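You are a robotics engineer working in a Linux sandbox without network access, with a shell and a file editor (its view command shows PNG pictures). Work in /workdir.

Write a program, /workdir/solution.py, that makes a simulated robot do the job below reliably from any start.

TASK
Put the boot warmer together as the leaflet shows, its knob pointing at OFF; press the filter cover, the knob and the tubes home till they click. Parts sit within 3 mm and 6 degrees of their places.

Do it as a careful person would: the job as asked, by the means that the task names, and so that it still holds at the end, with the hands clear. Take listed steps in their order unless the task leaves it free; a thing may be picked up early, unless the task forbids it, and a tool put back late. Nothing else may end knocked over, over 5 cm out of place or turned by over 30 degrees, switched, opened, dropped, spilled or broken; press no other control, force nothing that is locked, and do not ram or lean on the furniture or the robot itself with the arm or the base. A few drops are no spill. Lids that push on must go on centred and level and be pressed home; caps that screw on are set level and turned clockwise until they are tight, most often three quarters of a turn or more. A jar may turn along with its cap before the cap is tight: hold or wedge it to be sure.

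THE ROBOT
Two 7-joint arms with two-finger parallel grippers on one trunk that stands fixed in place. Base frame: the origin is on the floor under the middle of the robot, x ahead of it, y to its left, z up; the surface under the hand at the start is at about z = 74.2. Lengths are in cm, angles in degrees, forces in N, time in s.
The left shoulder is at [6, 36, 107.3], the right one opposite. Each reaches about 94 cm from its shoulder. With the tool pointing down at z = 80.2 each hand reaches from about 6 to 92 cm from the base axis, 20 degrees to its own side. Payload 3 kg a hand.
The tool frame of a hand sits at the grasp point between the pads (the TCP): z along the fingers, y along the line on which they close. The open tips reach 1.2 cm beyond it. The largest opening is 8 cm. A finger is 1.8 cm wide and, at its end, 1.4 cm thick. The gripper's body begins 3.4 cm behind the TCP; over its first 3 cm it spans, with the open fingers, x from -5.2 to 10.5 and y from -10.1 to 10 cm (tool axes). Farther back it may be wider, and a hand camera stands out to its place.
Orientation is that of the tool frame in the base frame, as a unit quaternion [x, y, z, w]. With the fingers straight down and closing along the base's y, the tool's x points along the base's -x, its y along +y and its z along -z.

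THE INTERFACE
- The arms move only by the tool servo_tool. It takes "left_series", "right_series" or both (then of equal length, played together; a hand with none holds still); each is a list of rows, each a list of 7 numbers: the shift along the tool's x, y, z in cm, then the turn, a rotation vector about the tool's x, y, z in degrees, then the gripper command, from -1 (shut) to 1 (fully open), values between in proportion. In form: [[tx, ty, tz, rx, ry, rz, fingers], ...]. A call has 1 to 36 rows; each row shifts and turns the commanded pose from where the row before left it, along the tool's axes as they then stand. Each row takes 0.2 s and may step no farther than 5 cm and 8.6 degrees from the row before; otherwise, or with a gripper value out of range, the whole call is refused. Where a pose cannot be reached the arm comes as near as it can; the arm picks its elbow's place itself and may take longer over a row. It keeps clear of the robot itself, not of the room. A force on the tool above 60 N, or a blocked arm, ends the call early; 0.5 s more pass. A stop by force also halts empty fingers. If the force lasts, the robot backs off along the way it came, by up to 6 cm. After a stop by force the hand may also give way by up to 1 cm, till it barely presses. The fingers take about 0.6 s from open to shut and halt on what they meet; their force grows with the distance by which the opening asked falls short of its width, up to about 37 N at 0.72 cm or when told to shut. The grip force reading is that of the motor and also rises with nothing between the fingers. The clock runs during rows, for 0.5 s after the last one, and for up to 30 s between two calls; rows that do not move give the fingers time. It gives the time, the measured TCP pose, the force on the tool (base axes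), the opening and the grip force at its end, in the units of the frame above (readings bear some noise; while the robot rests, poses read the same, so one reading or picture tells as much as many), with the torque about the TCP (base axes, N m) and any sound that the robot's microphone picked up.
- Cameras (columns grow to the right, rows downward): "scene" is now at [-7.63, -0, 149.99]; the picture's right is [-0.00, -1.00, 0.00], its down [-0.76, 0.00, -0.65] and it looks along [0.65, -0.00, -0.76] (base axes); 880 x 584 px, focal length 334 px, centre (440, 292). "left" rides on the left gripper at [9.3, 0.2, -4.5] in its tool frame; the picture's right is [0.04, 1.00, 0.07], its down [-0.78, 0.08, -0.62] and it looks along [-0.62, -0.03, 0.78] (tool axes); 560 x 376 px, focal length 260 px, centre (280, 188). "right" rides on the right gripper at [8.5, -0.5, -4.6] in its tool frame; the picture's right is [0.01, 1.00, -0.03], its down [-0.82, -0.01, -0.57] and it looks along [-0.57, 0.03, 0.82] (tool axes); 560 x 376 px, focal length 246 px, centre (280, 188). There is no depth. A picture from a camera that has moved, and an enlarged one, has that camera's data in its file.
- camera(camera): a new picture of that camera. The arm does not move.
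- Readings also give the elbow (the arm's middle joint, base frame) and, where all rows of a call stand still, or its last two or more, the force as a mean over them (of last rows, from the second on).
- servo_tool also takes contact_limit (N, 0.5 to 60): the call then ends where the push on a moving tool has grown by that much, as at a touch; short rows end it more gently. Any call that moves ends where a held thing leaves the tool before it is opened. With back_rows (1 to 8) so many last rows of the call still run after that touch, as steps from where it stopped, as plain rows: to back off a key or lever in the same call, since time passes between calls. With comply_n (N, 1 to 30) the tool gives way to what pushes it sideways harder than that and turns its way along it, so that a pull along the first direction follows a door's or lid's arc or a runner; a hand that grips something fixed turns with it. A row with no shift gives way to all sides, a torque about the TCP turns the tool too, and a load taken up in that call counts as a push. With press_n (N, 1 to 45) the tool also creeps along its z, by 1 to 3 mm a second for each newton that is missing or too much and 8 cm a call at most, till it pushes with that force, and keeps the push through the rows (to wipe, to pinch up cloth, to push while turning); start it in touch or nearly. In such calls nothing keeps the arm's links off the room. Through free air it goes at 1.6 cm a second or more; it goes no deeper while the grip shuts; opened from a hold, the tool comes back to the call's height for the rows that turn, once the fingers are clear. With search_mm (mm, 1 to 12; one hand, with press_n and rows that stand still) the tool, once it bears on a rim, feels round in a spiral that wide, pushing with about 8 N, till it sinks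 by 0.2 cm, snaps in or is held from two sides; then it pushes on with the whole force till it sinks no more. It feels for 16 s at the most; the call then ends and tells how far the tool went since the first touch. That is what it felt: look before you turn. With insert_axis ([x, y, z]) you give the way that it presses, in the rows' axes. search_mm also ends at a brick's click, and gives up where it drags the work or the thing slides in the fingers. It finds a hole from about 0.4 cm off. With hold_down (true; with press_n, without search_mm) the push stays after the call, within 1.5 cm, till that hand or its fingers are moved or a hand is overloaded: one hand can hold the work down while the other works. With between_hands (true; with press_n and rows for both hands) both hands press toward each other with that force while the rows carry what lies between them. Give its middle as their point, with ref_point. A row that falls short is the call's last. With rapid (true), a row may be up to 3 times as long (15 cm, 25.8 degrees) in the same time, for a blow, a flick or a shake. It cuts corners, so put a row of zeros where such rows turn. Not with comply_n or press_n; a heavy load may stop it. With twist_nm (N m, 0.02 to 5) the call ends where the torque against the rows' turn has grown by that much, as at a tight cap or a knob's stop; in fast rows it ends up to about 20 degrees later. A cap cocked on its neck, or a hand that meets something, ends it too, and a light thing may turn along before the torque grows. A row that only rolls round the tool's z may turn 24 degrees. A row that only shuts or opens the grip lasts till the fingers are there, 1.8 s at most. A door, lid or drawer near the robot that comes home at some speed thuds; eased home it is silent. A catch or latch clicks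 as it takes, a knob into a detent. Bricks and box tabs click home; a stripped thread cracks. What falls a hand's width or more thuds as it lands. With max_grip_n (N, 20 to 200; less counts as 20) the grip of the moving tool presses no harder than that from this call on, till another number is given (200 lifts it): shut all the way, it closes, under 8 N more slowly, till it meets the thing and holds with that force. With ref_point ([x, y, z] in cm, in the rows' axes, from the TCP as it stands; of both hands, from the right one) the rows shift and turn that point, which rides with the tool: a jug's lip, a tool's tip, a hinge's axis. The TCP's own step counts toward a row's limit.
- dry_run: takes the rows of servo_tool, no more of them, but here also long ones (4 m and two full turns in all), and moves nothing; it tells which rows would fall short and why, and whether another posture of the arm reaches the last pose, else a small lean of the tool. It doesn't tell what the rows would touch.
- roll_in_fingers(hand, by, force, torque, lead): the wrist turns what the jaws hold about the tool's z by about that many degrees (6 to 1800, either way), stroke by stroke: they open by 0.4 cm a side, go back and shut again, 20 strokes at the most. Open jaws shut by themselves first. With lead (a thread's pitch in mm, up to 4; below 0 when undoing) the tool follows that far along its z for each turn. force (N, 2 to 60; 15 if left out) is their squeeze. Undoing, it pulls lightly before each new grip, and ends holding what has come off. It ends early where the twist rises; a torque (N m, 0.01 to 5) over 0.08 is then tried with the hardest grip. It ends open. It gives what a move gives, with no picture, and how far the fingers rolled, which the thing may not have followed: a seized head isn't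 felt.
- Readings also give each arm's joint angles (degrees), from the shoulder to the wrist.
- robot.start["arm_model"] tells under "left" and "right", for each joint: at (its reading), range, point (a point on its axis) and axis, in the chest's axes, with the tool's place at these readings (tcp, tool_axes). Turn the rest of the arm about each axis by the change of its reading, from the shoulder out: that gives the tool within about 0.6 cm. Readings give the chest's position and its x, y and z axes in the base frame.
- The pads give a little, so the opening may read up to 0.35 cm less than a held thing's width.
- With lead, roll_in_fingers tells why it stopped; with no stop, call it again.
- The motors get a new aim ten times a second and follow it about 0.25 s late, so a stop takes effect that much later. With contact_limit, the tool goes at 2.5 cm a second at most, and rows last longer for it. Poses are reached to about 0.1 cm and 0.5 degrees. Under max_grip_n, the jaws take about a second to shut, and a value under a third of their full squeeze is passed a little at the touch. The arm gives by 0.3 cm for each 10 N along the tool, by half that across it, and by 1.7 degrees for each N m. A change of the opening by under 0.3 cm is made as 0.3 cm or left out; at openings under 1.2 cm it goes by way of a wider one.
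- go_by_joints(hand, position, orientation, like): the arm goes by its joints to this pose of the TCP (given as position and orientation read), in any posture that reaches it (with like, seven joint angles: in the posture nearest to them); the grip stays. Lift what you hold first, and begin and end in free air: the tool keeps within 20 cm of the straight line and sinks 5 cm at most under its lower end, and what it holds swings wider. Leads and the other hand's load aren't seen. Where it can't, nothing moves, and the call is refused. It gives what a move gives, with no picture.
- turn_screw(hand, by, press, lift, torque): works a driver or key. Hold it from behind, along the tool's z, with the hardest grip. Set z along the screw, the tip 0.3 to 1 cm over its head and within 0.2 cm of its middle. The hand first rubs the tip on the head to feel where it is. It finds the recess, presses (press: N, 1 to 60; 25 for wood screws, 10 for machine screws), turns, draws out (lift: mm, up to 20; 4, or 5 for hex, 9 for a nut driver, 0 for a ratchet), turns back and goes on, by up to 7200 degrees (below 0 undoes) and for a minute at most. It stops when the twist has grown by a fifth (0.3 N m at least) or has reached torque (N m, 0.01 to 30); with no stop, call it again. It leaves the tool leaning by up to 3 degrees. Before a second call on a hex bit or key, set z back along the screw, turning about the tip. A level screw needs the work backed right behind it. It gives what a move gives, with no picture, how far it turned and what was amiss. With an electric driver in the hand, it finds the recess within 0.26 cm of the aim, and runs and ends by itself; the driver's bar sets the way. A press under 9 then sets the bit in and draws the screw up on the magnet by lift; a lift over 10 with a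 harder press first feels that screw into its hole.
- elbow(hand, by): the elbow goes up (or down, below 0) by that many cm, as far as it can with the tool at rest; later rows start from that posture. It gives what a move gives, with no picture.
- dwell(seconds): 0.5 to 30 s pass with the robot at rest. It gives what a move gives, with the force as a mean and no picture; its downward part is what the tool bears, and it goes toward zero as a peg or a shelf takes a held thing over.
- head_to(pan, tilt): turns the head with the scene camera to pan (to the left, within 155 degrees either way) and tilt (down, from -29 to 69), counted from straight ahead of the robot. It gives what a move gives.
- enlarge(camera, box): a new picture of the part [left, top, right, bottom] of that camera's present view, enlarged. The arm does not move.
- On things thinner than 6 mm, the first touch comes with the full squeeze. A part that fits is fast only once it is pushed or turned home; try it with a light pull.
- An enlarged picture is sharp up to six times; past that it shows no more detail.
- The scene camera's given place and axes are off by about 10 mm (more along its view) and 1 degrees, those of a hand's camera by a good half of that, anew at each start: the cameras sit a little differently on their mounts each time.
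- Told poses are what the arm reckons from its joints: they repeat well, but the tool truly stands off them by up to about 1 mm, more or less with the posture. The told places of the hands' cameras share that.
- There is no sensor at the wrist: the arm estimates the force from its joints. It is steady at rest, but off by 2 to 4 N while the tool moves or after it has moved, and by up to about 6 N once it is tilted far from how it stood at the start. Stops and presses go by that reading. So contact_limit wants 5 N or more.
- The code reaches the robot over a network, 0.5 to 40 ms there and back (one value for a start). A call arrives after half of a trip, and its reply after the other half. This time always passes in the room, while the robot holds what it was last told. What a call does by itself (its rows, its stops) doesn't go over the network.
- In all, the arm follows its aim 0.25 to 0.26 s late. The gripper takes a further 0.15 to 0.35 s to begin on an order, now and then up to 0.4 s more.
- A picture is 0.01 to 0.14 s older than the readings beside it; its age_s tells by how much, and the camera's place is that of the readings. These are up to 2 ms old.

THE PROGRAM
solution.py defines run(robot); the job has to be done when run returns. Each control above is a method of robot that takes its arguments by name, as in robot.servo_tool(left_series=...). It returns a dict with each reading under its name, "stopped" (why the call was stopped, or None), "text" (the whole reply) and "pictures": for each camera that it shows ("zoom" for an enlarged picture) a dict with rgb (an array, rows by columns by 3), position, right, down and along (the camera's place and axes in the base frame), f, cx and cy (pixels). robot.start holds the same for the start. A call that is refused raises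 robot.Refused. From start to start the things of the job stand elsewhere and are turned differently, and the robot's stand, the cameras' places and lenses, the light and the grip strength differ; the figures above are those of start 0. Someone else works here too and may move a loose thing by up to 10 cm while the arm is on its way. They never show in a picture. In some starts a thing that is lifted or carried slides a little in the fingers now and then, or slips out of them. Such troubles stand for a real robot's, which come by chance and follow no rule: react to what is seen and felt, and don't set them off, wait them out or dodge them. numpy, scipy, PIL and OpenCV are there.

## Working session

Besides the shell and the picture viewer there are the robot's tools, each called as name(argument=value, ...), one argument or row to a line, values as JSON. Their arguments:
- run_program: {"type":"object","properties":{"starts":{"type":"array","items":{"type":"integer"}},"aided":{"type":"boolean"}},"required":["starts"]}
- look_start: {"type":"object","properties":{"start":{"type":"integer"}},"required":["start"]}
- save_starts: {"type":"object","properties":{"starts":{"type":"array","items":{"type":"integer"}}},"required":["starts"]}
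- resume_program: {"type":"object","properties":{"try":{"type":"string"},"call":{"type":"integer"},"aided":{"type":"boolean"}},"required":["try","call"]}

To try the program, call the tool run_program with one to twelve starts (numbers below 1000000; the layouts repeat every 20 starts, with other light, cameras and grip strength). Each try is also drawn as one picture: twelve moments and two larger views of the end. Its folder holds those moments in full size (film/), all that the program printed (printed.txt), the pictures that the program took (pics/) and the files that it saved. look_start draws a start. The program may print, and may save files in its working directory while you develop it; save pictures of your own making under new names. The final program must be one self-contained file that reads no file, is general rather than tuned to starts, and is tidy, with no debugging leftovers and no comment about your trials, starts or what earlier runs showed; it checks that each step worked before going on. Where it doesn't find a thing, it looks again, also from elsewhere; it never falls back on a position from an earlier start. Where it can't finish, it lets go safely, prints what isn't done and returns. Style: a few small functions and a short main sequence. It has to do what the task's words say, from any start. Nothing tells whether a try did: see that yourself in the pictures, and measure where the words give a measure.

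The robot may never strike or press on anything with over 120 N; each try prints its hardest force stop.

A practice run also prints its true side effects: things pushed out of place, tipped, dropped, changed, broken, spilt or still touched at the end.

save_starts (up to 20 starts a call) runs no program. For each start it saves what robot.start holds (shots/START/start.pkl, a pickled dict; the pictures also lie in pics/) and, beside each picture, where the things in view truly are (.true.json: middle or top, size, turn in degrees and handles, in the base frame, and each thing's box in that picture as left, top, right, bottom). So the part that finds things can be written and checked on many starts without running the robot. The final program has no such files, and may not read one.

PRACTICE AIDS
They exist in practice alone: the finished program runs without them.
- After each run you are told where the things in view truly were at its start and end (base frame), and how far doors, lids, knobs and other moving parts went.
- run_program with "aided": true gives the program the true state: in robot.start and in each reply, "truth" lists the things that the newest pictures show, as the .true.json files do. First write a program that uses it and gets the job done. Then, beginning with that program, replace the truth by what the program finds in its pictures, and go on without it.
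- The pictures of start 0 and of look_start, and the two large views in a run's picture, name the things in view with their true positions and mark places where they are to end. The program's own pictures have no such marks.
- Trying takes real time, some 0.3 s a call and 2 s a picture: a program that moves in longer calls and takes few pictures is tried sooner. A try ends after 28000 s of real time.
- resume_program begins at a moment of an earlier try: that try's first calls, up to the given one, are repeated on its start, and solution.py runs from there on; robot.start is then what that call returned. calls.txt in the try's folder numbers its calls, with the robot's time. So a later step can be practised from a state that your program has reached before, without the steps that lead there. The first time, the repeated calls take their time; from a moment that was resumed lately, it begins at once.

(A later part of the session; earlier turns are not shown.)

```bash
cd /workdir && cat src/j_survey.py src/m_main.py; cat dev/t16.py dev/e52.py
```

```text
# ---------------------------------------------------------------- looking round

WORK_RADIUS, TALLEST_PART, FINGERTIPS = 45, 17, 1.2
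TRUNK = Body(np.eye(4), np.array([19, 25, 150]), False)


def ball(centre, radius):
    return centre + radius * unit(np.array(list(itertools.product((-1, 0, 1), repeat=3))))


def slab(point, height):
    """A body that covers the whole table up to this height above the point."""
    return Body(shift(*point), np.array([200, 200, height]), False)


def work_area(centre):
    """The table about the centre, with more of it to the left, where it runs on and other things stand."""
    return ball(centre + [0, 7, 0], np.array([30, 53, 0]))


def see_leaflets(bench, view):
    """Note the leaflets as boards that lean back from their foot lines."""
    bench.leaflets = []
    view = view.past(thing.corners for thing in [bench.base] + bench.parts)
    while len(bench.leaflets) < 3 and (ends := foot_line(view, bench.centre)) is not None:
        x, y, _ = ends[1] - ends[0]
        foot = shift(*ends.mean(axis=0)) @ turn(z=np.degrees(np.arctan2(-x, y)))
        half = np.array([12, max(np.hypot(x, y) / 2 + 1, 20), 15.5])
        bench.leaflets.append(Body(foot @ turn(y=18) @ shift(half[0], 0, half[2]), half, False))
        view = view.past([bench.leaflets[-1].grown(2).corners])


def see_clutter(bench, view):
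    view = view.past(thing.corners for thing in [bench.base] + bench.parts + bench.leaflets)
    bench.clutter = [Body(shift(*middle), np.array([radius, radius, 2 + radius]), True)
                     for middle, radius in clutter_discs(view, bench.middle)]


def finds(bench, kind, rests, settle, view, centre, radius):
    """Such parts, resting like this at the centre's height, where nothing else takes up the room, with their scores."""
    taken = bench.bodies() + [leaflet.grown([0, 20, 0]) for leaflet in bench.leaflets] + [TRUNK]
    view = kind.clearest(view)
    unexplained = view.past(part.corners for part in bench.loose())
    rough = guesses(kind, rests[kind.name], view, centre, radius, taken)
    for pose in likeliest(kind, rough, 24 if kind.name == "tube" else 10):
        clear_view = bench.unhidden(unexplained, pose)
        score, pose = settle(kind, pose, clear_view)
        score *= min(1, share_shown(kind, pose, clear_view) / (0.6 if rests is RESTS else 1))
        score *= 0.8 ** sum(other.kind is kind and distance(other.pose, pose) < 2 for other in bench.refuted)
        if kind.name == "tube":
            gap = least_gaps(bench.base_bodies(), apply(pose, kind.corners)).min()
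            score *= -0.9 < gap < (0.4 if rests is AGAINST_BASE else np.inf)
            score *= np.interp(share_bluer(kind, pose, clear_view), (0.45, 0.75), (0.7, 1))
        borne = centre[2] < bench.centre[2] + 1 or bench.base.body.grown(10 * UP).gaps(place_of(pose)) < 0
        if borne and np.percentile(least_gaps(bench.bodies(), apply(pose, kind.inner_points)), 20) > 0:
            yield score, Thing(kind, pose)


def add_parts(bench, view, areas, leaning=False):
    """Search these areas, each a centre and a radius, for the parts that are not accounted for:
    the easiest to see and the usual rests first."""
    tiers = [(rests, settled) for rests in (RESTS, ODD_RESTS, AGAINST_BASE)]
    tiers += leaning * [(RESTS, askew), (ODD_RESTS, askew)]
    for tier, name in itertools.product(tiers, ("cover", "cup", "nozzle", "knob", "tube", "felt")):
        kind = bench.kinds[name]
        while name in tier[0] and bench.missing(name):
            score, part = best_of(find for area in areas for find in finds(bench, kind, *tier, view, *area))
            if score < ENOUGH[name]:
                break
            bench.parts.append(part)


def still_there(bench, part, view):
    """Whether the loose part is neither seen to be gone nor just the double of a fitted one that has been moved."""
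    kind, view = part.kind, bench.unhidden(part.kind.clearest(view), part.pose, part)
    if part.stale or any(twin.kind is kind and twin.body.gaps(place_of(part.pose)) < 0 for twin in bench.fitted):
        return False
    return (share_shown(kind, part.pose, view) < 0.6
            or support(kind, refined(kind, part.pose, view, reaches=(0.4, 0.3, 0.2)), view) > LIKELY)


def bring_camera(bench, point, merit):
    """Bring the camera of a free hand to where it has the point in view and its pose has the most merit.
    Tell which camera that is, or None."""
    obstacles = bench.obstacles() + [slab(bench.centre, TALLEST_PART)]
    station = cheapest(option._replace(cost=option.cost - merit(option.tool @ arm.camera.mount))
                       for arm in bench.arms if not arm.load for option in viewpoints(arm, obstacles, point, (34, 45)))
    if station:
        go_to(bench, station, obstacles=obstacles)
    return station and station.arm.camera


def seen_in_seat(bench, seat, camera):
    """The support for a part in or on this seat, its pose, and the share of the seat that this camera sees."""
    kind, goal = bench.kinds[seat.name], bench.seat_pose(seat)
    hiding = {"tube": bench.base_bodies()[1:], "cup": [bench.carrier(seat)]}.get(seat.name, [])
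    view = camera.look(Thing(kind, goal).body.grown(3).corners)
    view = bench.unhidden(view, goal).past(thing.corners for thing in hiding)
    score, pose = best_of(settled(kind, raised(goal, height), view, FROM_AFAR) for height in (0, 0.7, 1.5, 2.3))
    return score, pose, share_shown(kind, goal, view)


def sighted(bench, seat):
    """The support for a part in or on this seat, and its pose. A hand looks too if the scene camera cannot see it."""
    def clear_sight(camera_pose):
        others = [part.body for part in bench.parts if not part.seat or part.seat.spot != seat.spot]
        return 3 * min(sight_gap(others, camera_pose, point), 5) + 5 * camera_pose[2, 2]

    point, found = place_of(bench.seat_pose(seat)), seen_in_seat(bench, seat, bench.scene)
    score, _, shown = found
    if shown < (0.5 if score < SURE else 0.2) and (camera := bring_camera(bench, point, clear_sight)):
        found = seen_in_seat(bench, seat, camera)
        park(camera.arm, bench.obstacles())
    return found[:2]


def track_base(bench, view):
    """Follow the base, in case it has been moved."""
    score, motion = bench.base_motion(view)
    if score < 0.75:
        rough = followed([bench.base] + bench.fitted, view, 13, range(-40, 41, 5))
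        score, motion = best_of([(score, motion), bench.base_motion(view, rough)])
    if score < SURE:
        raise Trouble("the base is not to be seen")
    if bench.base.displacement(motion) > 0.15:
        bench.move_base(motion)
        bench.move_base(bench.base_motion(bench.scene.look(bench.base.corners))[1])


def look_round(bench):
    """Clear the scene camera's view and bring what is known of the table up to date."""
    for arm in bench.arms:
        park(arm, bench.obstacles())
    view = bench.scene.look(work_area(bench.middle))
    track_base(bench, view)
    bench.parts = bench.fitted + [part for part in bench.loose() if still_there(bench, part, view)]
    for seat in bench.next_seats():
        if bench.missing(seat.name) and sighted(bench, seat)[0] > SURE:
            bench.parts.append(Thing(bench.kinds[seat.name], bench.seat_pose(seat), seat))
    if not bench.fitted:
        see_leaflets(bench, view)
    add_parts(bench, view, [(bench.middle, WORK_RADIUS)])
    if not bench.fitted:
        see_leaflets(bench, view)
    see_clutter(bench, view)


def look_down(bench, point):
    """Search for missing parts about this point, with a hand's camera that looks down on it."""
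    areas = [(np.r_[point[:2], bench.centre[2]], 33)]
    if point[2] > bench.centre[2] + 1:
        areas += [(place_of(bench.on_base((0, 0), height)), 12) for height in (DECK, SOCKET_TOP)]
    if camera := bring_camera(bench, point, lambda camera_pose: -30 * camera_pose[2, 2]):
        add_parts(bench, camera.look(ball(point, 22)), areas, leaning=bench.setbacks > 1)


def look_from_above(bench, *names):
    """Search on the base and round it for such parts as the scene camera does not show."""
    for offset in (UP * DECK * bench.base.kind.scale, (8, 16, 0), (8, -16, 0), (-15, 22, 0), (-15, -22, 0), (5, 40, 0)):
        if any(map(bench.missing, names)):
            look_down(bench, bench.centre + offset)


def base_views(bench, arm, count=5):
    """Pictures of the base that the arm's camera takes from stations as unlike each other as can be."""
    middle, outline = place_of(bench.base.pose), bench.base.body.grown([3, 3, 0]).corners
    obstacles = [slab(bench.centre, TALLEST_PART), *[leaflet.grown(4) for leaflet in bench.leaflets]]
    options = viewpoints(arm, obstacles, middle, (27, 38, 52), (-0.55, 0, 0.55))
    options = options[:max(20, len(options) * 2 // 3)]
    tools = [option.tool for option in options]
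    traits = np.array([np.r_[tool[:3, 0], tool[:3, 2], apply(inverse(tool), middle) / 25] for tool in tools])
    chosen = [0]
    while len(chosen) < count:
        chosen.append(norm(traits[:, None] - traits[chosen]).min(axis=1).argmax())
    pictures = []
    for station in sorted((options[k] for k in chosen), key=lambda option: option.joints[6]):
        if attempt(go_to, bench, station, obstacles=obstacles):
            pictures.append(arm.camera.picture(outline))
    if len(pictures) < 3:
        raise Trouble(f"the {arm.hand} camera got too few views of the base")
    park(arm, obstacles)
    table = square(bench.centre, 20, 1)
    arm.camera.table_tone = np.median([View(picture).past([outline]).tone_at(table) for picture in pictures], axis=0)
    return [View(picture, table_tone=arm.camera.table_tone) for picture in pictures]


def calibrate(bench, pose, views, deck_height=None):
    """Settle the base's pose in these views, the kit's size and the cameras' corrections."""
    base = bench.base.kind
    middle_height = deck_height and deck_height - DECK * base.scale + base.middle[2]
    score, pose, scale, corrections = calibration(base, pose, views, middle_height)
    if score < LIKELY:
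        raise Trouble("the pictures of the base do not agree")
    bench.set_base(pose, scale)
    for camera in [bench.scene] + [arm.camera for arm in bench.arms]:
        camera.correction = corrections[camera.name]


def touched_deck_height(bench):
    """The height of the base's top by a light touch, or None if no hand got there or the base was moved meanwhile."""
    spot = bench.on_base((0, 1), DECK)
    tools = [raised(spot, FINGERTIPS + 0.5) @ pointing_down(yaw) for yaw in range(0, 360, 15)]
    station = cheapest(either_arm(bench, bench.obstacles(), tools, NARROW))
    if not station:
        return None
    arm = station.arm
    go_to(bench, station, HOVER, NARROW)
    arm.feel(raised(station.tool, 0.7), step=0.5, force=8)
    touched = arm.feel(raised(station.tool, -1.7), step=0.15)
    height = arm.pose[2, 3] - FINGERTIPS
    arm.move(raised(station.tool, HOVER))
    look_round(bench)
    unmoved = distance(spot, bench.on_base((0, 1), DECK)) < 0.5
    return height if touched and unmoved and abs(height - spot[2, 3]) < 0.8 else None


def get_bearings(bench):
    """Find the base, calibrate the cameras on it, and find the parts."""
    centre = np.array([60, 0, ROUGH_TABLE_HEIGHT])
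    for arm in bench.arms:
        park(arm, [slab(centre, TALLEST_PART)])
    picture = bench.scene.picture(work_area(centre))
    bench.scene.table_tone = View(picture).tone_at(square(centre + [5, 15, 0], 20, 1))
    view = View(picture, table_tone=bench.scene.table_tone)
    score, pose, scale = find_base(view, centre, WORK_RADIUS, USUAL_SCALE * np.array([0.93, 1, 1.07]))
    if score < LIKELY:
        raise Trouble("the base is not to be seen")
    bench.set_base(pose, scale)
    see_leaflets(bench, view)
    views = [(arm.hand, view) for arm in bench.arms for view in base_views(bench, arm)]
    views.append(("scene", View(bench.scene.picture(bench.base.corners), table_tone=bench.scene.table_tone)))
    calibrate(bench, pose, views)
    pose = bench.base.pose
    bench.note_layout()
    look_round(bench)
    bench.note_layout()
    calibrate(bench, pose, views, touched_deck_height(bench) or touched_deck_height(bench))
    look_round(bench)
    look_from_above(bench, *bench.kinds)
    bench.note_layout()
    look_round(bench)


# ---------------------------------------------------------------- the job

ROUNDS = 20


def next_move(bench, foresee):
    """Check the part that was fitted last, or fit the leaflet's next one, or do one thing that this needs first."""
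    if unchecked := [part for part in bench.fitted if not part.checked]:
        return check(bench, unchecked[0])
    seats = bench.next_seats()
    name = seats[0].name
    look_from_above(bench, *bench.kinds)
    if not bench.loose(name):
        bench.refuted.clear()
        raise Trouble(f"no {name} is to be seen")
    if foresee and name == "tube" and len(seats) == 2:
        if shut_in := [part for part in bench.loose() if not fits_in_its_turn(bench, part)]:
            return make_way(bench, shut_in)
    plan = fitting(bench, bench.loose(name), seats)
    if not plan or bench.setbacks == PATIENCE + 1:
        return make_way(bench, bench.loose(name))
    pick(bench, plan)
    return fit(bench, plan.pick.arm, plan.target.seat)


def empty_hands(bench):
    """Set down whatever a hand still holds: where it lay, or else on a free spot of the table."""
    for arm in bench.arms:
        if part := arm.load:
            places = [part] * bench.is_on_table(part) + list(resting_places(bench, part))
            targets = (table_target(bench, place, height) for height in (0, 1, 3) for place in places)
            if target := next((target for target in targets if placings(arm, [arm.hold], arm.width, target)[0]), None):
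                set_down(bench, arm, target)


def fit_next(bench):
    """Tell whether one more part could be fitted."""
    before = bench.progress()
    for round_ in range(ROUNDS):
        went_well = attempt(next_move, bench, round_ < ROUNDS // 2)
        bench.setbacks = 0 if went_well else bench.setbacks + 1
        if bench.progress() > before:
            return True
        attempt(empty_hands, bench)
        attempt(look_round, bench)
    return False


def run(robot):
    bench = Bench(robot)
    if not any(attempt(get_bearings, bench) for _ in range(3)):
        print("Not done: the base could not be located, so nothing was fitted.")
        return
    while bench.progress() < len(SEATS) and fit_next(bench):
        pass
    done = [part.seat for part in bench.fitted if part.checked]
    faults = bench.doubts + [f"a {seat.name} is not fitted" for seat in SEATS if seat not in done]
    print(f"Not done: {'; '.join(faults)}." if faults else "The boot warmer is put together.")
from t13 import *
from t9 import state
import time
L=log('055_start225'); R=[e for e in L if e['tag']=='round']; cams={x['cam']:(x['cor'],x['tone']) for x in L}
def fresh():
    b=bench_at(R[0]); b.note_layout(); b.base.pose=shift(z=R[3]['base'][2,3]-b.base.pose[2,3])@b.base.pose
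< truncated lines 308-326 >
...wOzjNBSQC8dTLwuzlJA3uYU+ir5LsB/iwOzjNBSQAYN5m2O2FJA9uHU4Yv7L8B/iwOzjNBSQN38fx/u4lJAiG7KZPZ+MMB/iwOzjNBSQLTsGdFN7VJAFGyq2CYAMcB/iwOzjNBSQIvcs4Kt91JAoWmKTFeBMcB/iwOzjNBSQGHMTTQNAlNALmdqwIcCMsB/iwOzjNBSQLYfm2nQ9VJAQT/RuUASMsB31lkgZ91SQOAvAbhw61JAtUHxRRCRMcB31lkgZ91SQAlAZwYR4VJAKEQR0t8PMcB31lkgZ91SQDJQzVSx1lJAnEYxXq+OMMB31lkgZ91SQFtgM6NRzFJAD0lR6n4NMMB31lkgZ91SQIRwmfHxwVJABpfi7JwYL8B31lkgZ91SQK6A/z+St1JA7ZsiBTwWLsB31lkgZ91SQNeQZY4yrVJA1KBiHdsTLcB31lkgZ91SQAChy9zSolJAvKWiNXoRLMB31lkgZ91SQCmxMStzmFJAo6riTRkPK8B31lkgZ91SQFLBl3kTjlJAia8iZrgMKsB31lkgZ91SQHzR/cezg1JAcbRiflcKKcB31lkgZ91SQKXhYxZUeVJAV7milvYHKMB31lkgZ91SQM7xyWT0blJAPr7irpUFJ8B31lkgZ91SQPcBMLOUZFJAJsMixzQDJsB31lkgZ91SQCESlgE1WlJADMhi39MAJcB31lkgZ91SQEoi/E/VT1JA88yi93L+I8B31lkgZ91SQHMyYp51RVJA2tHiDxL8IsB31lkgZ91SQJxCyOwVO1JAwdYiKLH5IcB31lkgZ91SQMVSLju2MFJAqNtiQFD3IMB31lkgZ91SQO9ilIlWJlJAH8FFsd7pH8B31lkgZ91SQBhz+tf2G1JA7srF4RzlHcB31lkgZ91SQEGDYCaXEVJAu9RFElvgG8B31lkgZ91SQGqTxnQ3B1JAiN7FQpnbGcB31lkgZ91SQJOjLMPX/FFAWOhFc9fWF8B31lkgZ91SQL2zkhF48lFAJvLFoxXSFcB31lkgZ91SQObD+F8Y6FFA9PtF1FPNE8B31lkgZ91SQLlF+qJY/VFAgpCgfR1gE8DnFk9CWNtSQI81lFS4B1JAtIYgTd9kFcDnFk9CWNtSQGYlLgYYElJA5nygHKFpF8DnFk9CWNtSQD0VyLd3HFJAF3Mg7GJuGcDnFk9CWNtSQBQFYmnXJlJASmmguyRzG8DnFk9CWNtSQOv0+xo3MVJAe18gi+Z3HcDnFk9CWNtSQMHklcyWO1JArlWgWqh8H8DnFk9CWNtSQJjUL372RVJA8CUQFbXAIMDnFk9CWNtSQG/EyS9WUFJACSHQ/BXDIcDnFk9CWNtSQEa0Y+G1WlJAIhyQ5HbFIsDnFk9CWNtSQB2k/ZIVZVJAOhdQzNfHI8DnFk9CWNtSQPOTl0R1b1JAUxIQtDjKJMDnFk9CWNtSQMqDMfbUeVJAbA3Qm5nMJcDnFk9CWNtSQKFzy6c0hFJAhgiQg/rOJsDnFk9CWNtSQHhjZVmUjlJAngNQa1vRJ8DnFk9CWNtSQE5T/wr0mFJAt/4PU7zTKMDnFk9CWNtSQCVDmbxTo1JA0fnPOh3WKcDnFk9CWNtSQPwyM26zrVJA6fSPIn7YKsDnFk9CWNtSQNMizR8TuFJAA/BPCt/aK8DnFk9CWNtSQKoSZ9FywlJAHOsP8j/dLMDnFk9CWNtSQIACAYPSzFJANObP2aDfLcDnFk9CWNtSQFfymjQy11JATeGPwQHiLsDnFk9CWNtSQC7iNOaR4VJAZtxPqWLkL8DnFk9CWNtSQAXSzpfx61JAwOuHyGFzMMDnFk9CWNtSQNvBaElR9lJATOlnPJL0MMDnFk9CWNtSQLKxAvuwAFNA2OZHsMJ1McDnFk9CWNtSQImhnKwQC1NAZeQnJPP2McDnFk9CWNtSQDOOxsVV/VJAovS5C5cIMsCIRZQMaeZSQF2eLBT28lJAFvfZl2aHMcCIRZQMaeZSQIaukmKW6FJAivn5IzYGMcCIRZQMaeZSQK+++LA23lJA/fsZsAWFMMCIRZQMaeZSQNjOXv/W01JAcP45PNUDMMCIRZQMaeZSQAHfxE13yVJAyAG0kEkFL8CIRZQMaeZSQCvvKpwXv1JArwb0qOgCLsCIRZQMaeZSQFT/kOq3tFJAlws0wYcALcCIRZQMaeZSQH0P9zhYqlJAfhB02Sb+K8CIRZQMaeZSQKYfXYf4n1JAZRW08cX7KsCIRZQMaeZSQNAvw9WYlVJATBr0CWX5KcCIRZQMaeZSQPk/KSQ5i1JANB80IgT3KMCIRZQMaeZSQCJQj3LZgFJAGiR0OqP0J8CIRZQMaeZSQEtg9cB5dlJAASm0UkLyJsCIRZ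QMaeZSQHRwWw8abFJA6C30auHvJcCIRZQMaeZSQJ6AwV26YVJAzzI0g4DtJMCIRZQMaeZSQMeQJ6xaV1JAtjd0mx/rI8CIRZQMaeZSQPCgjfr6TFJAnTy0s77oIsCIRZQMaeZSQBmx80ibQlJAhEH0y13mIcCIRZQMaeZSQELBWZc7OFJAa0Y05PzjIMCIRZQMaeZSQGzRv+XbLVJApJbo+DfDH8CIRZQMaeZSQJXhJTR8I1JAc6BoKXa+HcCIRZQMaeZSQL7xi4IcGVJAQKroWbS5G8CIRZQMaeZSQOcB8tC8DlJADrRoivK0GcCIRZQMaeZSQBESWB9dBFJA3b3oujCwF8CIRZQMaeZSQDoivm39+VFAq8do626rFcCIRZQMaeZSQGMyJLyd71FAedHoG62mE8CIRZQMaeZSQIffDO7wBFJALkhJeBU5E8Ak8TGESOdSQF7Ppp9QD1JAYD7JR9c9FcAk8TGESOdSQDW/QFGwGVJAkjRJF5lCF8Ak8TGESOdSQAyv2gIQJFJAwyrJ5lpHGcAk8TGESOdSQOKedLRvLlJA9iBJthxMG8Ak8TGESOdSQLmODmbPOFJAKBfJhd5QHcAk8TGESOdSQJB+qBcvQ1JAWg1JVaBVH8Ak8TGESOdSQGduQsmOTVJAxoFkEjGtIMAk8TGESOdSQD1e3HruV1JA33wk+pGvIcAk8TGESOdSQBROdixOYlJA+Hfk4fKxIsAk8TGESOdSQOs9EN6tbFJAEHOkyVO0I8Ak8TGESOdSQMItqo8Nd1JAKW5ksbS2JMAk8TGESOdSQJkdREFtgVJAQ2kkmRW5JcAk8TGESOdSQG8N3vLMi1JAXGTkgHa7JsAk8TGESOdSQEb9d6QsllJAdF+kaNe9J8Ak8TGESOdSQB3tEVaMoFJAjlpkUDjAKMAk8TGESOdSQPTcqwfsqlJAp1UkOJnCKcAk8TGESOdSQMrMRblLtVJAv1DkH/rEKsAk8TGESOdSQKG832qrv1JA2kukB1vHK8Ak8TGESOdSQHiseRwLylJA8kZk77vJLMAk8TGESOdSQE+cE85q1FJACkIk1xzMLcAk8TGESOdSQCaMrX/K3lJAJD3kvn3OLsAk8TGESOdSQPx7RzEq6VJAPDikpt7QL8Ak8TGESOdSQNNr4eKJ81JAqhkyx59pMMAk8TGESOdSQKpbe5Tp/VJANxcSO9DqMMAk8TGESOdSQIFLFUZJCFNAwxTyrgBsMcAk8TGESOdSQFg7r/eoElNAUBLSIjHtMcAk8TGESOdSQPmSyhisA1NAjtnas3IAMsBXmx8zX/BSQCOjMGdM+VJAAdz6P0J/McBXmx8zX/BSQEyzlrXs7lJAdN4azBH+MMBXmx8zX/BSQHXD/AON5FJA6OA6WOF8MMBXmx8zX/BSQJ7TYlIt2lJAtsa1yGH3L8BXmx8zX/BSQMfjyKDNz1JAnsv14AD1LsBXmx8zX/BSQPHzLu9txVJAhdA1+Z/yLcBXmx8zX/BSQBoElT0Ou1JAbdV1ET/wLMBXmx8zX/BSQEMU+4uusFJAVNq1Kd7tK8BXmx8zX/BSQGwkYdpOplJAO9/1QX3rKsBXmx8zX/BSQJU0xyjvm1JAIuQ1WhzpKcBXmx8zX/BSQL9ELXePkVJACel1crvmKMBXmx8zX/BSQOhUk8Uvh1JA8O21ilrkJ8BXmx8zX/BSQBFl+RPQfFJA1/L1ovnhJsBXmx8zX/BSQDp1X2JwclJAvvc1u5jfJcBXmx8zX/BSQGSFxbAQaFJApfx10zfdJMBXmx8zX/BSQI2VK/+wXVJAiwG269baI8BXmx8zX/BSQLalkU1RU1JAcwb2A3bYIsBXmx8zX/BSQN+195vxSFJAWgs2HBXWIcBXmx8zX/BSQAjGXeqRPlJAQBB2NLTTIMBXmx8zX/BSQDLWwzgyNFJAUCpsmaaiH8BXmx8zX/BSQFvmKYfSKVJAHjTsyeSdHcBXmx8zX/BSQIT2j9VyH1JA7D1s+iKZG8BXmx8zX/BSQK0G9iMTFVJAuUfsKmGUGcBXmx8zX/BSQNcWXHKzClJAiFFsW5+PF8BXmx8zX/BSQAAnwsBTAFJAV1vsi92KFcBXmx8zX/BSQCk3KA/09VFAJGVsvBuGE8BXmx8zX/BSQEcjb8f8ClJA970A1gIaE8DiH48tKfRSQB4TCXlcFVJAKLSApcQeFcDiH48tKfRSQPUCoyq8H1JAWqoAdYYjF8DiH48tKfRSQMvyPNwbKlJAi6CAREgoGcDiH48tKfRSQKLi1o17NFJAvpYAFAotG8DiH48tKfRSQHnScD/bPlJA8IyA48sxHcDiH48tKfRSQFDCCvE6SVJAIoMAs402H8DiH48tKfRSQCaypKKaU1JAqjxAwaedIMDiH4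8tKfRSQP2hPlT6XVJAwzcAqQigIcDiH48tKfRSQNSR2AVaaFJA3DLAkGmiIsDiH48tKfRSQKuBcre5clJA9C2AeMqkI8DiH48tKfRSQIJxDGkZfVJADSlAYCunJMDiH48tKfRSQFhhphp5h1JAJyQASIypJcDiH48tKfRSQC9RQMzYkVJAQB/AL+2rJsDiH48tKfRSQAZB2n04nFJAWBqAF06uJ8DiH48tKfRSQN0wdC+YplJAchVA/66wKMDiH48tKfRSQLQgDuH3sFJAixAA5w+zKcDiH48tKfRSQIoQqJJXu1JAowvAznC1KsDiH48tKfRSQGEAQkS3xVJAvgaAttG3K8DiH48tKfRSQDjw2/UW0FJA1gFAnjK6LMDiH48tKfRSQA/gdad22lJA7vz/hZO8LcDiH48tKfRSQOXPD1nW5FJACPi/bfS+LsDiH48tKfRSQLy/qQo271JAIPN/VVXBL8DiH48tKfRSQJOvQ7yV+VJAHPefHtthMMDiH48tKfRSQGqf3W31A1NAqfR/kgvjMMDiH48tKfRSQEGPdx9VDlNANvJfBjxkMcDiH48tKfRSQBd/EdG0GFNAwu8/emzlMcDiH48tKfRSQKZ7f6C3CFNA/JIbXPf5McCfOrzxHftSQM+L5e5X/lJAcJU76MZ4McCfOrzxHftSQPibSz3481JA45dbdJb3MMCfOrzxHftSQCKssYuY6VJAVpp7AGZ2MMCfOrzxHftSQEu8F9o431JAlDk3GWvqL8CfOrzxHftSQHTMfSjZ1FJAfD53MQroLsCfOrzxHftSQJ3c43Z5ylJAYkO3SanlLcCfOrzxHftSQMbsScUZwFJASkj3YUjjLMCfOrzxHftSQPD8rxO6tVJAMk03eufgK8CfOrzxHftSQBkNFmJaq1JAGFJ3kobeKsCfOrzxHftSQEIdfLD6oFJA/1a3qiXcKcCfOrzxHftSQGst4v6allJA5lv3wsTZKMCfOrzxHftSQJQ9SE07jFJAzWA322PXJ8CfOrzxHftSQL5NrpvbgVJAtGV38wLVJsCfOrzxHftSQOddFOp7d1JAm2q3C6LSJcCfOrzxHftSQBBuejgcbVJAgm/3I0HQJMCfOrzxHftSQDl+4Ia8YlJAaHQ3PODNI8CfOrzxHftSQGOORtVcWFJAUHl3VH/LIsCfOrzxHftSQIyerCP9TVJAN363bB7JIcCfOrzxHftSQLWuEnKdQ1JAHoP3hL3GIMCfOrzxHftSQN6+eMA9OVJAChBvOrmIH8CfOrzxHftSQAfP3g7eLlJA2RnvaveDHcCfOrzxHftSQDHfRF1+JFJApiNvmzV/G8CfOrzxHftSQFrvqqseGlJAcy3vy3N6GcCfOrzxHftSQIP/EPq+D1JAQzdv/LF1F8CfOrzxHftSQKwPd0hfBVJAEUHvLPBwFcCfOrzxHftSQNYf3Zb/+lFA30pvXS5sE8CfOrzxHftSQJ89MbNhD1JANTnpsW0DE8DkAkPWwQFTQHUty2TBGVJAZi9pgS8IFcDkAkPWwQFTQEwdZRYhJFJAmCXpUPEMF8DkAkPWwQFTQCMN/8eALlJAyhtpILMRGcDkAkPWwQFTQPr8mHngOFJA/BHp73QWG8DkAkPWwQFTQNDsMitAQ1JALghpvzYbHcDkAkPWwQFTQKfczNyfTVJAYP7ojvgfH8DkAkPWwQFTQH7MZo7/V1JASXo0L12SIMDkAkPWwQFTQFW8AEBfYlJAYnX0Fr6UIcDkAkPWwQFTQCysmvG+bFJAe3C0/h6XIsDkAkPWwQFTQAKcNKMed1JAlGt05n+ZI8DkAkPWwQFTQNmLzlR+gVJArGY0zuCbJMDkAkPWwQFTQLB7aAbei1JAxmH0tUGeJcDkAkPWwQFTQIdrArg9llJA31y0naKgJsDkAkPWwQFTQF5bnGmdoFJA91d0hQOjJ8DkAkPWwQFTQDRLNhv9qlJAEVM0bWSlKMDkAkPWwQFTQAs70MxctVJAKk70VMWnKcDkAkPWwQFTQOIqan68v1JAQkm0PCaqKsDkAkPWwQFTQLkaBDAcylJAXER0JIesK8DkAkPWwQFTQI8KnuF71FJAdT80DOiuLMDkAkPWwQFTQGb6N5Pb3lJAjTr080ixLcDkAkPWwQFTQD3q0UQ76VJApjW026mzLsDkAkPWwQFTQBTaa/aa81JAvzB0wwq2L8DkAkPWwQFTQOvJBaj6/VJA7BWa1TVcMMDkAkPWwQFTQMG5n1laCFNAeRN6SWbdMMDkAkPWwQFTQJipOQu6ElNABRFavZZeMcDkAkPWwQFTQG+Z07wZHVNAkg46McffMcDkAkPWwQFTQOgJskNiDFNAJBnKaEH1McBdm4Q3dgZTQBEaGJICAlNAmBvq9BB0McBdm4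Q3dgZTQDoqfuCi91JACx4KgeDyMMBdm4Q3dgZTQGM65C5D7VJAfiAqDbBxMMBdm4Q3dgZTQI1KSn3j4lJA5EWUMv/gL8Bdm4Q3dgZTQLZasMuD2FJAy0rUSp7eLsBdm4Q3dgZTQN9qFhokzlJAsk8UYz3cLcBdm4Q3dgZTQAh7fGjEw1JAmVRUe9zZLMBdm4Q3dgZTQDKL4rZkuVJAgVmUk3vXK8Bdm4Q3dgZTQFubSAUFr1JAaF7UqxrVKsBdm4Q3dgZTQISrrlOlpFJATmMUxLnSKcBdm4Q3dgZTQK27FKJFmlJANmhU3FjQKMBdm4Q3dgZTQNbLevDlj1JAHG2U9PfNJ8Bdm4Q3dgZTQADc4D6GhVJAA3LUDJfLJsBdm4Q3dgZTQCnsRo0me1JA63YUJTbJJcBdm4Q3dgZTQFL8rNvGcFJA0XtUPdXGJMBdm4Q3dgZTQHsMEypnZlJAuICUVXTEI8Bdm4Q3dgZTQKQceXgHXFJAoIXUbRPCIsBdm4Q3dgZTQM4s38anUVJAhooUhrK/IcBdm4Q3dgZTQPc8RRVIR1JAbY9UnlG9IMBdm4Q3dgZTQCBNq2PoPFJAqSgpbeF1H8Bdm4Q3dgZTQEldEbKIMlJAeDKpnR9xHcBdm4Q3dgZTQHJtdwApKFJARTwpzl1sG8Bdm4Q3dgZTQJx93U7JHVJAEkap/ptnGcBdm4Q3dgZTQMWNQ51pE1JA4k8pL9piF8Bdm4Q3dgZTQO6dqesJCVJAsFmpXxheFcBdm4Q3dgZTQBeuDzqq/lFAfWMpkFZZE8Bdm4Q3dgZTQART6XEMElJA2VO+9rj1EsAZeTbw1g9TQNtCgyNsHFJAC0o+xnr6FMAZeTbw1g9TQLIyHdXLJlJAPUC+lTz/FsAZeTbw1g9TQIkit4YrMVJAbjY+Zf4DGcAZeTbw1g9TQGASUTiLO1JAoSy+NMAIG8AZeTbw1g9TQDYC6+nqRVJA0iI+BIINHcAZeTbw1g9TQA3yhJtKUFJABRm+00MSH8AZeTbw1g9TQOThHk2qWlJAmwef0YKLIMAZeTbw1g9TQLvRuP4JZVJAtAJfueONIcAZeTbw1g9TQJHBUrBpb1JAzv0eoUSQIsAZeTbw1g9TQGix7GHJeVJA5vjeiKWSI8AZeTbw1g9TQD+hhhMphFJA//OecAaVJMAZeTbw1g9TQBaRIMWIjlJAGO9eWGeXJcAZeTbw1g9TQO2AunbomFJAMeoeQMiZJsAZeTbw1g9TQMNwVChIo1JASuXeJymcJ8AZeTbw1g9TQJpg7tmnrVJAY+CeD4qeKMAZeTbw1g9TQHFQiIsHuFJAfNte9+qgKcAZeTbw1g9TQEhAIj1nwlJAlNYe30ujKsAZeTbw1g9TQB4wvO7GzFJAr9HexqylK8AZeTbw1g9TQPUfVqAm11JAx8yerg2oLMAZeTbw1g9TQMwP8FGG4VJA4Mdelm6qLcAZeTbw1g9TQKP/iQPm61JA+cIefs+sLsAZeTbw1g9TQHrvI7VF9lJAEb7eZTCvL8AZeTbw1g9TQFDfvWalAFNAlVzPpshYMMAZeTbw1g9TQCfPVxgFC1NAIlqvGvnZMMAZeTbw1g9TQP6+8clkFVNArlePjilbMcAZeTbw1g9TQNWui3vEH1NAO1VvAlrcMcAZeTbw1g9TQGlL7/KbDlNAI909fGXyMcAUPhZTNhJTQJJbVUE8BFNAl99dCDVxMcAUPhZTNhJTQLtru4/c+VJACuJ9lATwMMAUPhZTNhJTQOV7Id5871JAfuSdINRuMMAUPhZTNhJTQA6Mhywd5VJA4s17WUfbL8AUPhZTNhJTQDec7Xq92lJAydK7cebYLsAUPhZTNhJTQGCsU8ld0FJAsNf7iYXWLcAUPhZTNhJTQIq8uRf+xVJAmNw7oiTULMAUPhZTNhJTQLPMH2aeu1JAf+F7usPRK8AUPhZTNhJTQNzchbQ+sVJAZua70mLPKsAUPhZTNhJTQAXt6wLfplJATev76gHNKcAUPhZTNhJTQC79UVF/nFJANPA7A6HKKMAUPhZTNhJTQFgNuJ8fklJAG/V7G0DIJ8AUPhZTNhJTQIEdHu6/h1JAAvq7M9/FJsAUPhZTNhJTQKothDxgfVJA6f77S37DJcAUPhZTNhJTQNM96ooAc1JA0AM8ZB3BJMAUPhZTNhJTQPxNUNmgaFJAtgh8fLy+I8ATPhZTNhJTQCZetidBXlJAng28lFu8IsATPhZTNhJTQE9uHHbhU1JAhRL8rPq5IcATPhZTNhJTQHh+gsSBSVJAbBc8xZm3IMATPhZTNhJTQKGO6BIiP1JApjj4unFqH8ATPhZTNhJTQMueTmHCNFJAdEJ4669lHcATPhZTNhJTQPSutK9iKlJAQkz4G+5gG8ATPh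ZTNhJTQB2/Gv4CIFJAD1Z4TCxcGcATPhZTNhJTQEbPgEyjFVJA3l/4fGpXF8ATPhZTNhJTQG/f5ppDC1JArWl4rahSFcATPhZTNhJTQJnvTOnjAFJAenP43eZNE8ATPhZTNhJTQNGigWqPWUdAPtOCQMSbOED7myc8ZrBSQNGigWqPWUdAPtOCQMSbOED3H+KBmh1TQKOlUBfuKEdA8EZKxlmNOED7myc8ZrBSQKOlUBfuKEdA8EZKxlmNOED3H+KBmh1TQHSoH8RM+EZAoroRTO9+OED7myc8ZrBSQHSoH8RM+EZAoroRTO9+OED3H+KBmh1TQEar7nCrx0ZAVC7Z0YRwOED7myc8ZrBSQEar7nCrx0ZAVC7Z0YRwOED3H+KBmh1TQBeuvR0Kl0ZABqKgVxpiOED7myc8ZrBSQBeuvR0Kl0ZABqKgVxpiOED3H+KBmh1TQOmwjMpoZkZAuBVo3a9TOED7myc8ZrBSQOmwjMpoZkZAuBVo3a9TOED3H+KBmh1TQLqzW3fHNUZAaokvY0VFOED7myc8ZrBSQLqzW3fHNUZAaokvY0VFOED3H+KBmh1TQIy2KiQmBUZAHP326No2OED7myc8ZrBSQIy2KiQmBUZAHP326No2OED3H+KBmh1TQF25+dCE1EVAznC+bnAoOED7myc8ZrBSQF25+dCE1EVAznC+bnAoOED3H+KBmh1TQIZcAO+rv0VAtlax+W/yN0D7myc8ZrBSQIZcAO+rv0VAtlax+W/yN0D3H+KBmh1TQAegPn6bxkVA1K7PidmUN0D7myc8ZrBSQAegPn6bxkVA1K7PidmUN0D3H+KBmh1TQIjjfA2LzUVA8gbuGUM3N0D7myc8ZrBSQIjjfA2LzUVA8gbuGUM3N0D3H+KBmh1TQAknu5x61EVAEF8MqqzZNkD7myc8ZrBSQAknu5x61EVAEF8MqqzZNkD3H+KBmh1TQIpq+Stq20VALrcqOhZ8NkD7myc8ZrBSQIpq+Stq20VALrcqOhZ8NkD3H+KBmh1TQAuuN7tZ4kVATA9Jyn8eNkD7myc8ZrBSQAuuN7tZ4kVATA9Jyn8eNkD3H+KBmh1TQIvxdUpJ6UVAamdnWunANUD7myc8ZrBSQIvxdUpJ6UVAamdnWunANUD3H+KBmh1TQAw1tNk48EVAiL+F6lJjNUD7myc8ZrBSQAw1tNk48EVAiL+F6lJjNUD3H+KBmh1TQI148mgo90VAphekerwFNUD7myc8ZrBSQI148mgo90VAphekerwFNUD3H+KBmh1TQA68MPgX/kVAxG/CCiaoNED7myc8ZrBSQA68MPgX/kVAxG/CCiaoNED3H+KBmh1TQI//bocHBUZA4sfgmo9KNED7myc8ZrBSQI//bocHBUZA4sfgmo9KNED3H+KBmh1TQBBDrRb3C0ZAACD/KvnsM0D7myc8ZrBSQBBDrRb3C0ZAACD/KvnsM0D3H+KBmh1TQJCG66XmEkZAHngdu2KPM0D7myc8ZrBSQJCG66XmEkZAHngdu2KPM0D3H+KBmh1TQBHKKTXWGUZAPNA7S8wxM0D7myc8ZrBSQBHKKTXWGUZAPNA7S8wxM0D3H+KBmh1TQGlqYaaeNUZAckJnUDYKM0D7myc8ZrBSQGlqYaaeNUZAckJnUDYKM0D3H+KBmh1TQJdnkvk/ZkZAwM6fyqAYM0D7myc8ZrBSQJdnkvk/ZkZAwM6fyqAYM0D3H+KBmh1TQMZkw0zhlkZADlvYRAsnM0D7myc8ZrBSQMZkw0zhlkZADlvYRAsnM0D3H+KBmh1TQPRh9J+Cx0ZAXOcQv3U1M0D7myc8ZrBSQPRh9J+Cx0ZAXOcQv3U1M0D3H+KBmh1TQCNfJfMj+EZAqnNJOeBDM0D7myc8ZrBSQCNfJfMj+EZAqnNJOeBDM0D3H+KBmh1TQFFcVkbFKEdA+P+Bs0pSM0D7myc8ZrBSQFFcVkbFKEdA+P+Bs0pSM0D3H+KBmh1TQIBZh5lmWUdARoy6LbVgM0D7myc8ZrBSQIBZh5lmWUdARoy6LbVgM0D3H+KBmh1TQK5WuOwHikdAlBjzpx9vM0D7myc8ZrBSQK5WuOwHikdAlBjzpx9vM0D3H+KBmh1TQN1T6T+pukdA4qQrIop9M0D7myc8ZrBSQN1T6T+pukdA4qQrIop9M0D3H+KBmh1TQLSw4iGCz0dA+r44l4qzM0D7myc8ZrBSQLSw4iGCz0dA+r44l4qzM0D3H+KBmh1TQDNtpJKSyEdA3GYaByERNED7myc8ZrBSQDNtpJKSyEdA3GYaByERNED3H+KBmh1TQLIpZgOjwUdAvg78drduNED7myc8ZrBSQLIpZgOjwUdAvg78drduNED3H+KBmh1TQDHmJ3SzukdAoLbd5k3MNED7my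c8ZrBSQDHmJ3SzukdAoLbd5k3MNED3H+KBmh1TQLCi6eTDs0dAgl6/VuQpNUD7myc8ZrBSQLCi6eTDs0dAgl6/VuQpNUD3H+KBmh1TQC9fq1XUrEdAZAahxnqHNUD7myc8ZrBSQC9fq1XUrEdAZAahxnqHNUD3H+KBmh1TQK8bbcbkpUdARq6CNhHlNUD7myc8ZrBSQK8bbcbkpUdARq6CNhHlNUD3H+KBmh1TQC7YLjf1nkdAKFZkpqdCNkD7myc8ZrBSQC7YLjf1nkdAKFZkpqdCNkD3H+KBmh1TQK2U8KcFmEdACv5FFj6gNkD7myc8ZrBSQK2U8KcFmEdACv5FFj6gNkD3H+KBmh1TQCxRshgWkUdA7KUnhtT9NkD7myc8ZrBSQCxRshgWkUdA7KUnhtT9NkD3H+KBmh1TQKsNdIkmikdAzk0J9mpbN0D7myc8ZrBSQKsNdIkmikdAzk0J9mpbN0D3H+KBmh1TQCrKNfo2g0dAsPXqZQG5N0D7myc8ZrBSQCrKNfo2g0dAsPXqZQG5N0D3H+KBmh1TQKqG92pHfEdAkp3M1ZcWOED7myc8ZrBSQKqG92pHfEdAkp3M1ZcWOED3H+KBmh1TQClDudtXdUdAdEWuRS50OED7myc8ZrBSQClDudtXdUdAdEWuRS50OED3H+KBmh1TQGghGhTgcUdAZRmfffmiOEB77N7EDL5SQGghGhTgcUdAZRmfffmiOEB6jU3WWdlSQGghGhTgcUdAZRmfffmiOEB4LrznpvRSQGghGhTgcUdAZRmfffmiOEB3zyr58w9TQMY6YSc0vEVApiqiMTshOEB77N7EDL5SQMY6YSc0vEVApiqiMTshOEB6jU3WWdlSQMY6YSc0vEVApiqiMTshOEB4LrznpvRSQMY6YSc0vEVApiqiMTshOEB3zyr58w9TQNLryPxNHUZAS/xKEwEDM0B77N7EDL5SQNLryPxNHUZAS/xKEwEDM0B6jU3WWdlSQNLryPxNHUZAS/xKEwEDM0B4LrznpvRSQNLryPxNHUZAS/xKEwEDM0B3zyr58w9TQHTSgen50kdACutHX7+EM0B77N7EDL5SQHTSgen50kdACutHX7+EM0B6jU3WWdlSQHTSgen50kdACutHX7+EM0B4LrznpvRSQHTSgen50kdACutHX7+EM0B3zyr58w9TQJXcAwAAAAAAAJR0lGKMB2Zvb3RpbmeUaARoB0sAhZRoCYeUUpQoSwFLHEsBSwKHlGgOjAJmNJSJiIeUUpQoSwNoEk5OTkr/////Sv////9LAHSUYolD4FzXpELjy7ZBztaKQn8kwEJAFkNC7r95QqHhLULaCcFB/X0iQghXUsFXaSJCuK5WwT5xIkIz21jBJXkiQq0HW8EjkyJCRStdwSGtIkLcTl/BxNgiQjNgYcFoBCNCiXFjwXx9I0KVXWfB48kjQrUvacFKFiRC1AFrwVumRkJIU8vB7o1HQqxuzME58FlC6I3hwQmtc0IIIP/BTFp3Qr2sAcJaSXhCaC0Cwsf3j0KNifrBjqyQQk3r+cGfWpFCBfD4wf/+kUIDnPfB70qSQo3I9sHflpJCFvX1wWIzo0J0JcHBlHSUYowEY2Ftc5R9lCiMBXNjZW5llGgEaAdLAIWUaAmHlFKUKEsBSwRLBIaUaEaJQ4D9lZBdt//vP0z7a1cWHna/blw48fPweb/n78iLccPkv34I3TrQM3Y/m1HEDdb/7z+PbCdNgrJqP30dqan4Fdu/jlyOHF7eeT9buh9WRPpqv2MNsc3K/+8/uFOmCvWklb8AAAAAAAAAAAAAAAAAAAAAAAAAAAAAAAAAAAAAAADwP5R0lGJoBGgHSwCFlGgJh5RSlChLAUsDhZRoDowCZjSUiYiHlFKUKEsDaBJOTk5K/////0r/////SwB0lGKJQwwL5p5A26ueQFwimUCUdJRihpSMBXJpZ2h0lGgEaAdLAIWUaAmHlFKUKEsBSwRLBIaUaEaJQ4AhafSjxv/vPxsXSyM5lHY/yITean8ydL8n0KiXqWCvPyulDLkCs3a/1pIAirr/7z/6w5rsR2p4v1oBOHgnBtc/ptBSQt8PdD9IlaSQw4Z4P8vMSj/B/+8/HvPNYWMy578AAAAAAAAAAAAAAAAAAAAAAAAAAAAAAAAAAAAAAADwP5R0lGJoBGgHSwCFlGgJh5RSlChLAUsDhZRof4lDDPBtnkAqs51ADOGXQJR0lGKGlIwEbGVmdJRoBGgHSwCFlGgJh5RSlChLAUsESwSGlGhGiUOAEIJgUNf/7z/JofYHOkR3PxcStPgY8WS/f4mIT7q51z+bApglH1R3v1dRRLa4/+8/3CNn9atreL/ROqzvs+6tPxm6x37kqWQ/Rh4AQNF6eD+/RM3f0//vP5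Fv7eR00eo/AAAAAAAAAAAAAAAAAAAAAAAAAAAAAAAAAAAAAAAA8D+UdJRiaARoB0sAhZRoCYeUUpQoSwFLA4WUaH+JQwx8zJ5A8YadQMkCmECUdJRihpR1dS4='))
    _S['bench'] = b; b.set_base(S['base'], S['scale']); b.layout, b.footing = S['layout'], S['footing']
    b.parts = [Thing(b.kinds[n], p, None if s is None else SEATS[s]) for n, p, s in S['parts']]
    for p in b.fitted: p.checked = p.clicked = True
    b.leaflets = [Body(*x) for x in S['leaflets']]
    for c in [b.scene] + [a.camera for a in b.arms]: c.correction, c.table_tone = S['cams'][c.name]
    look_round(b)
```

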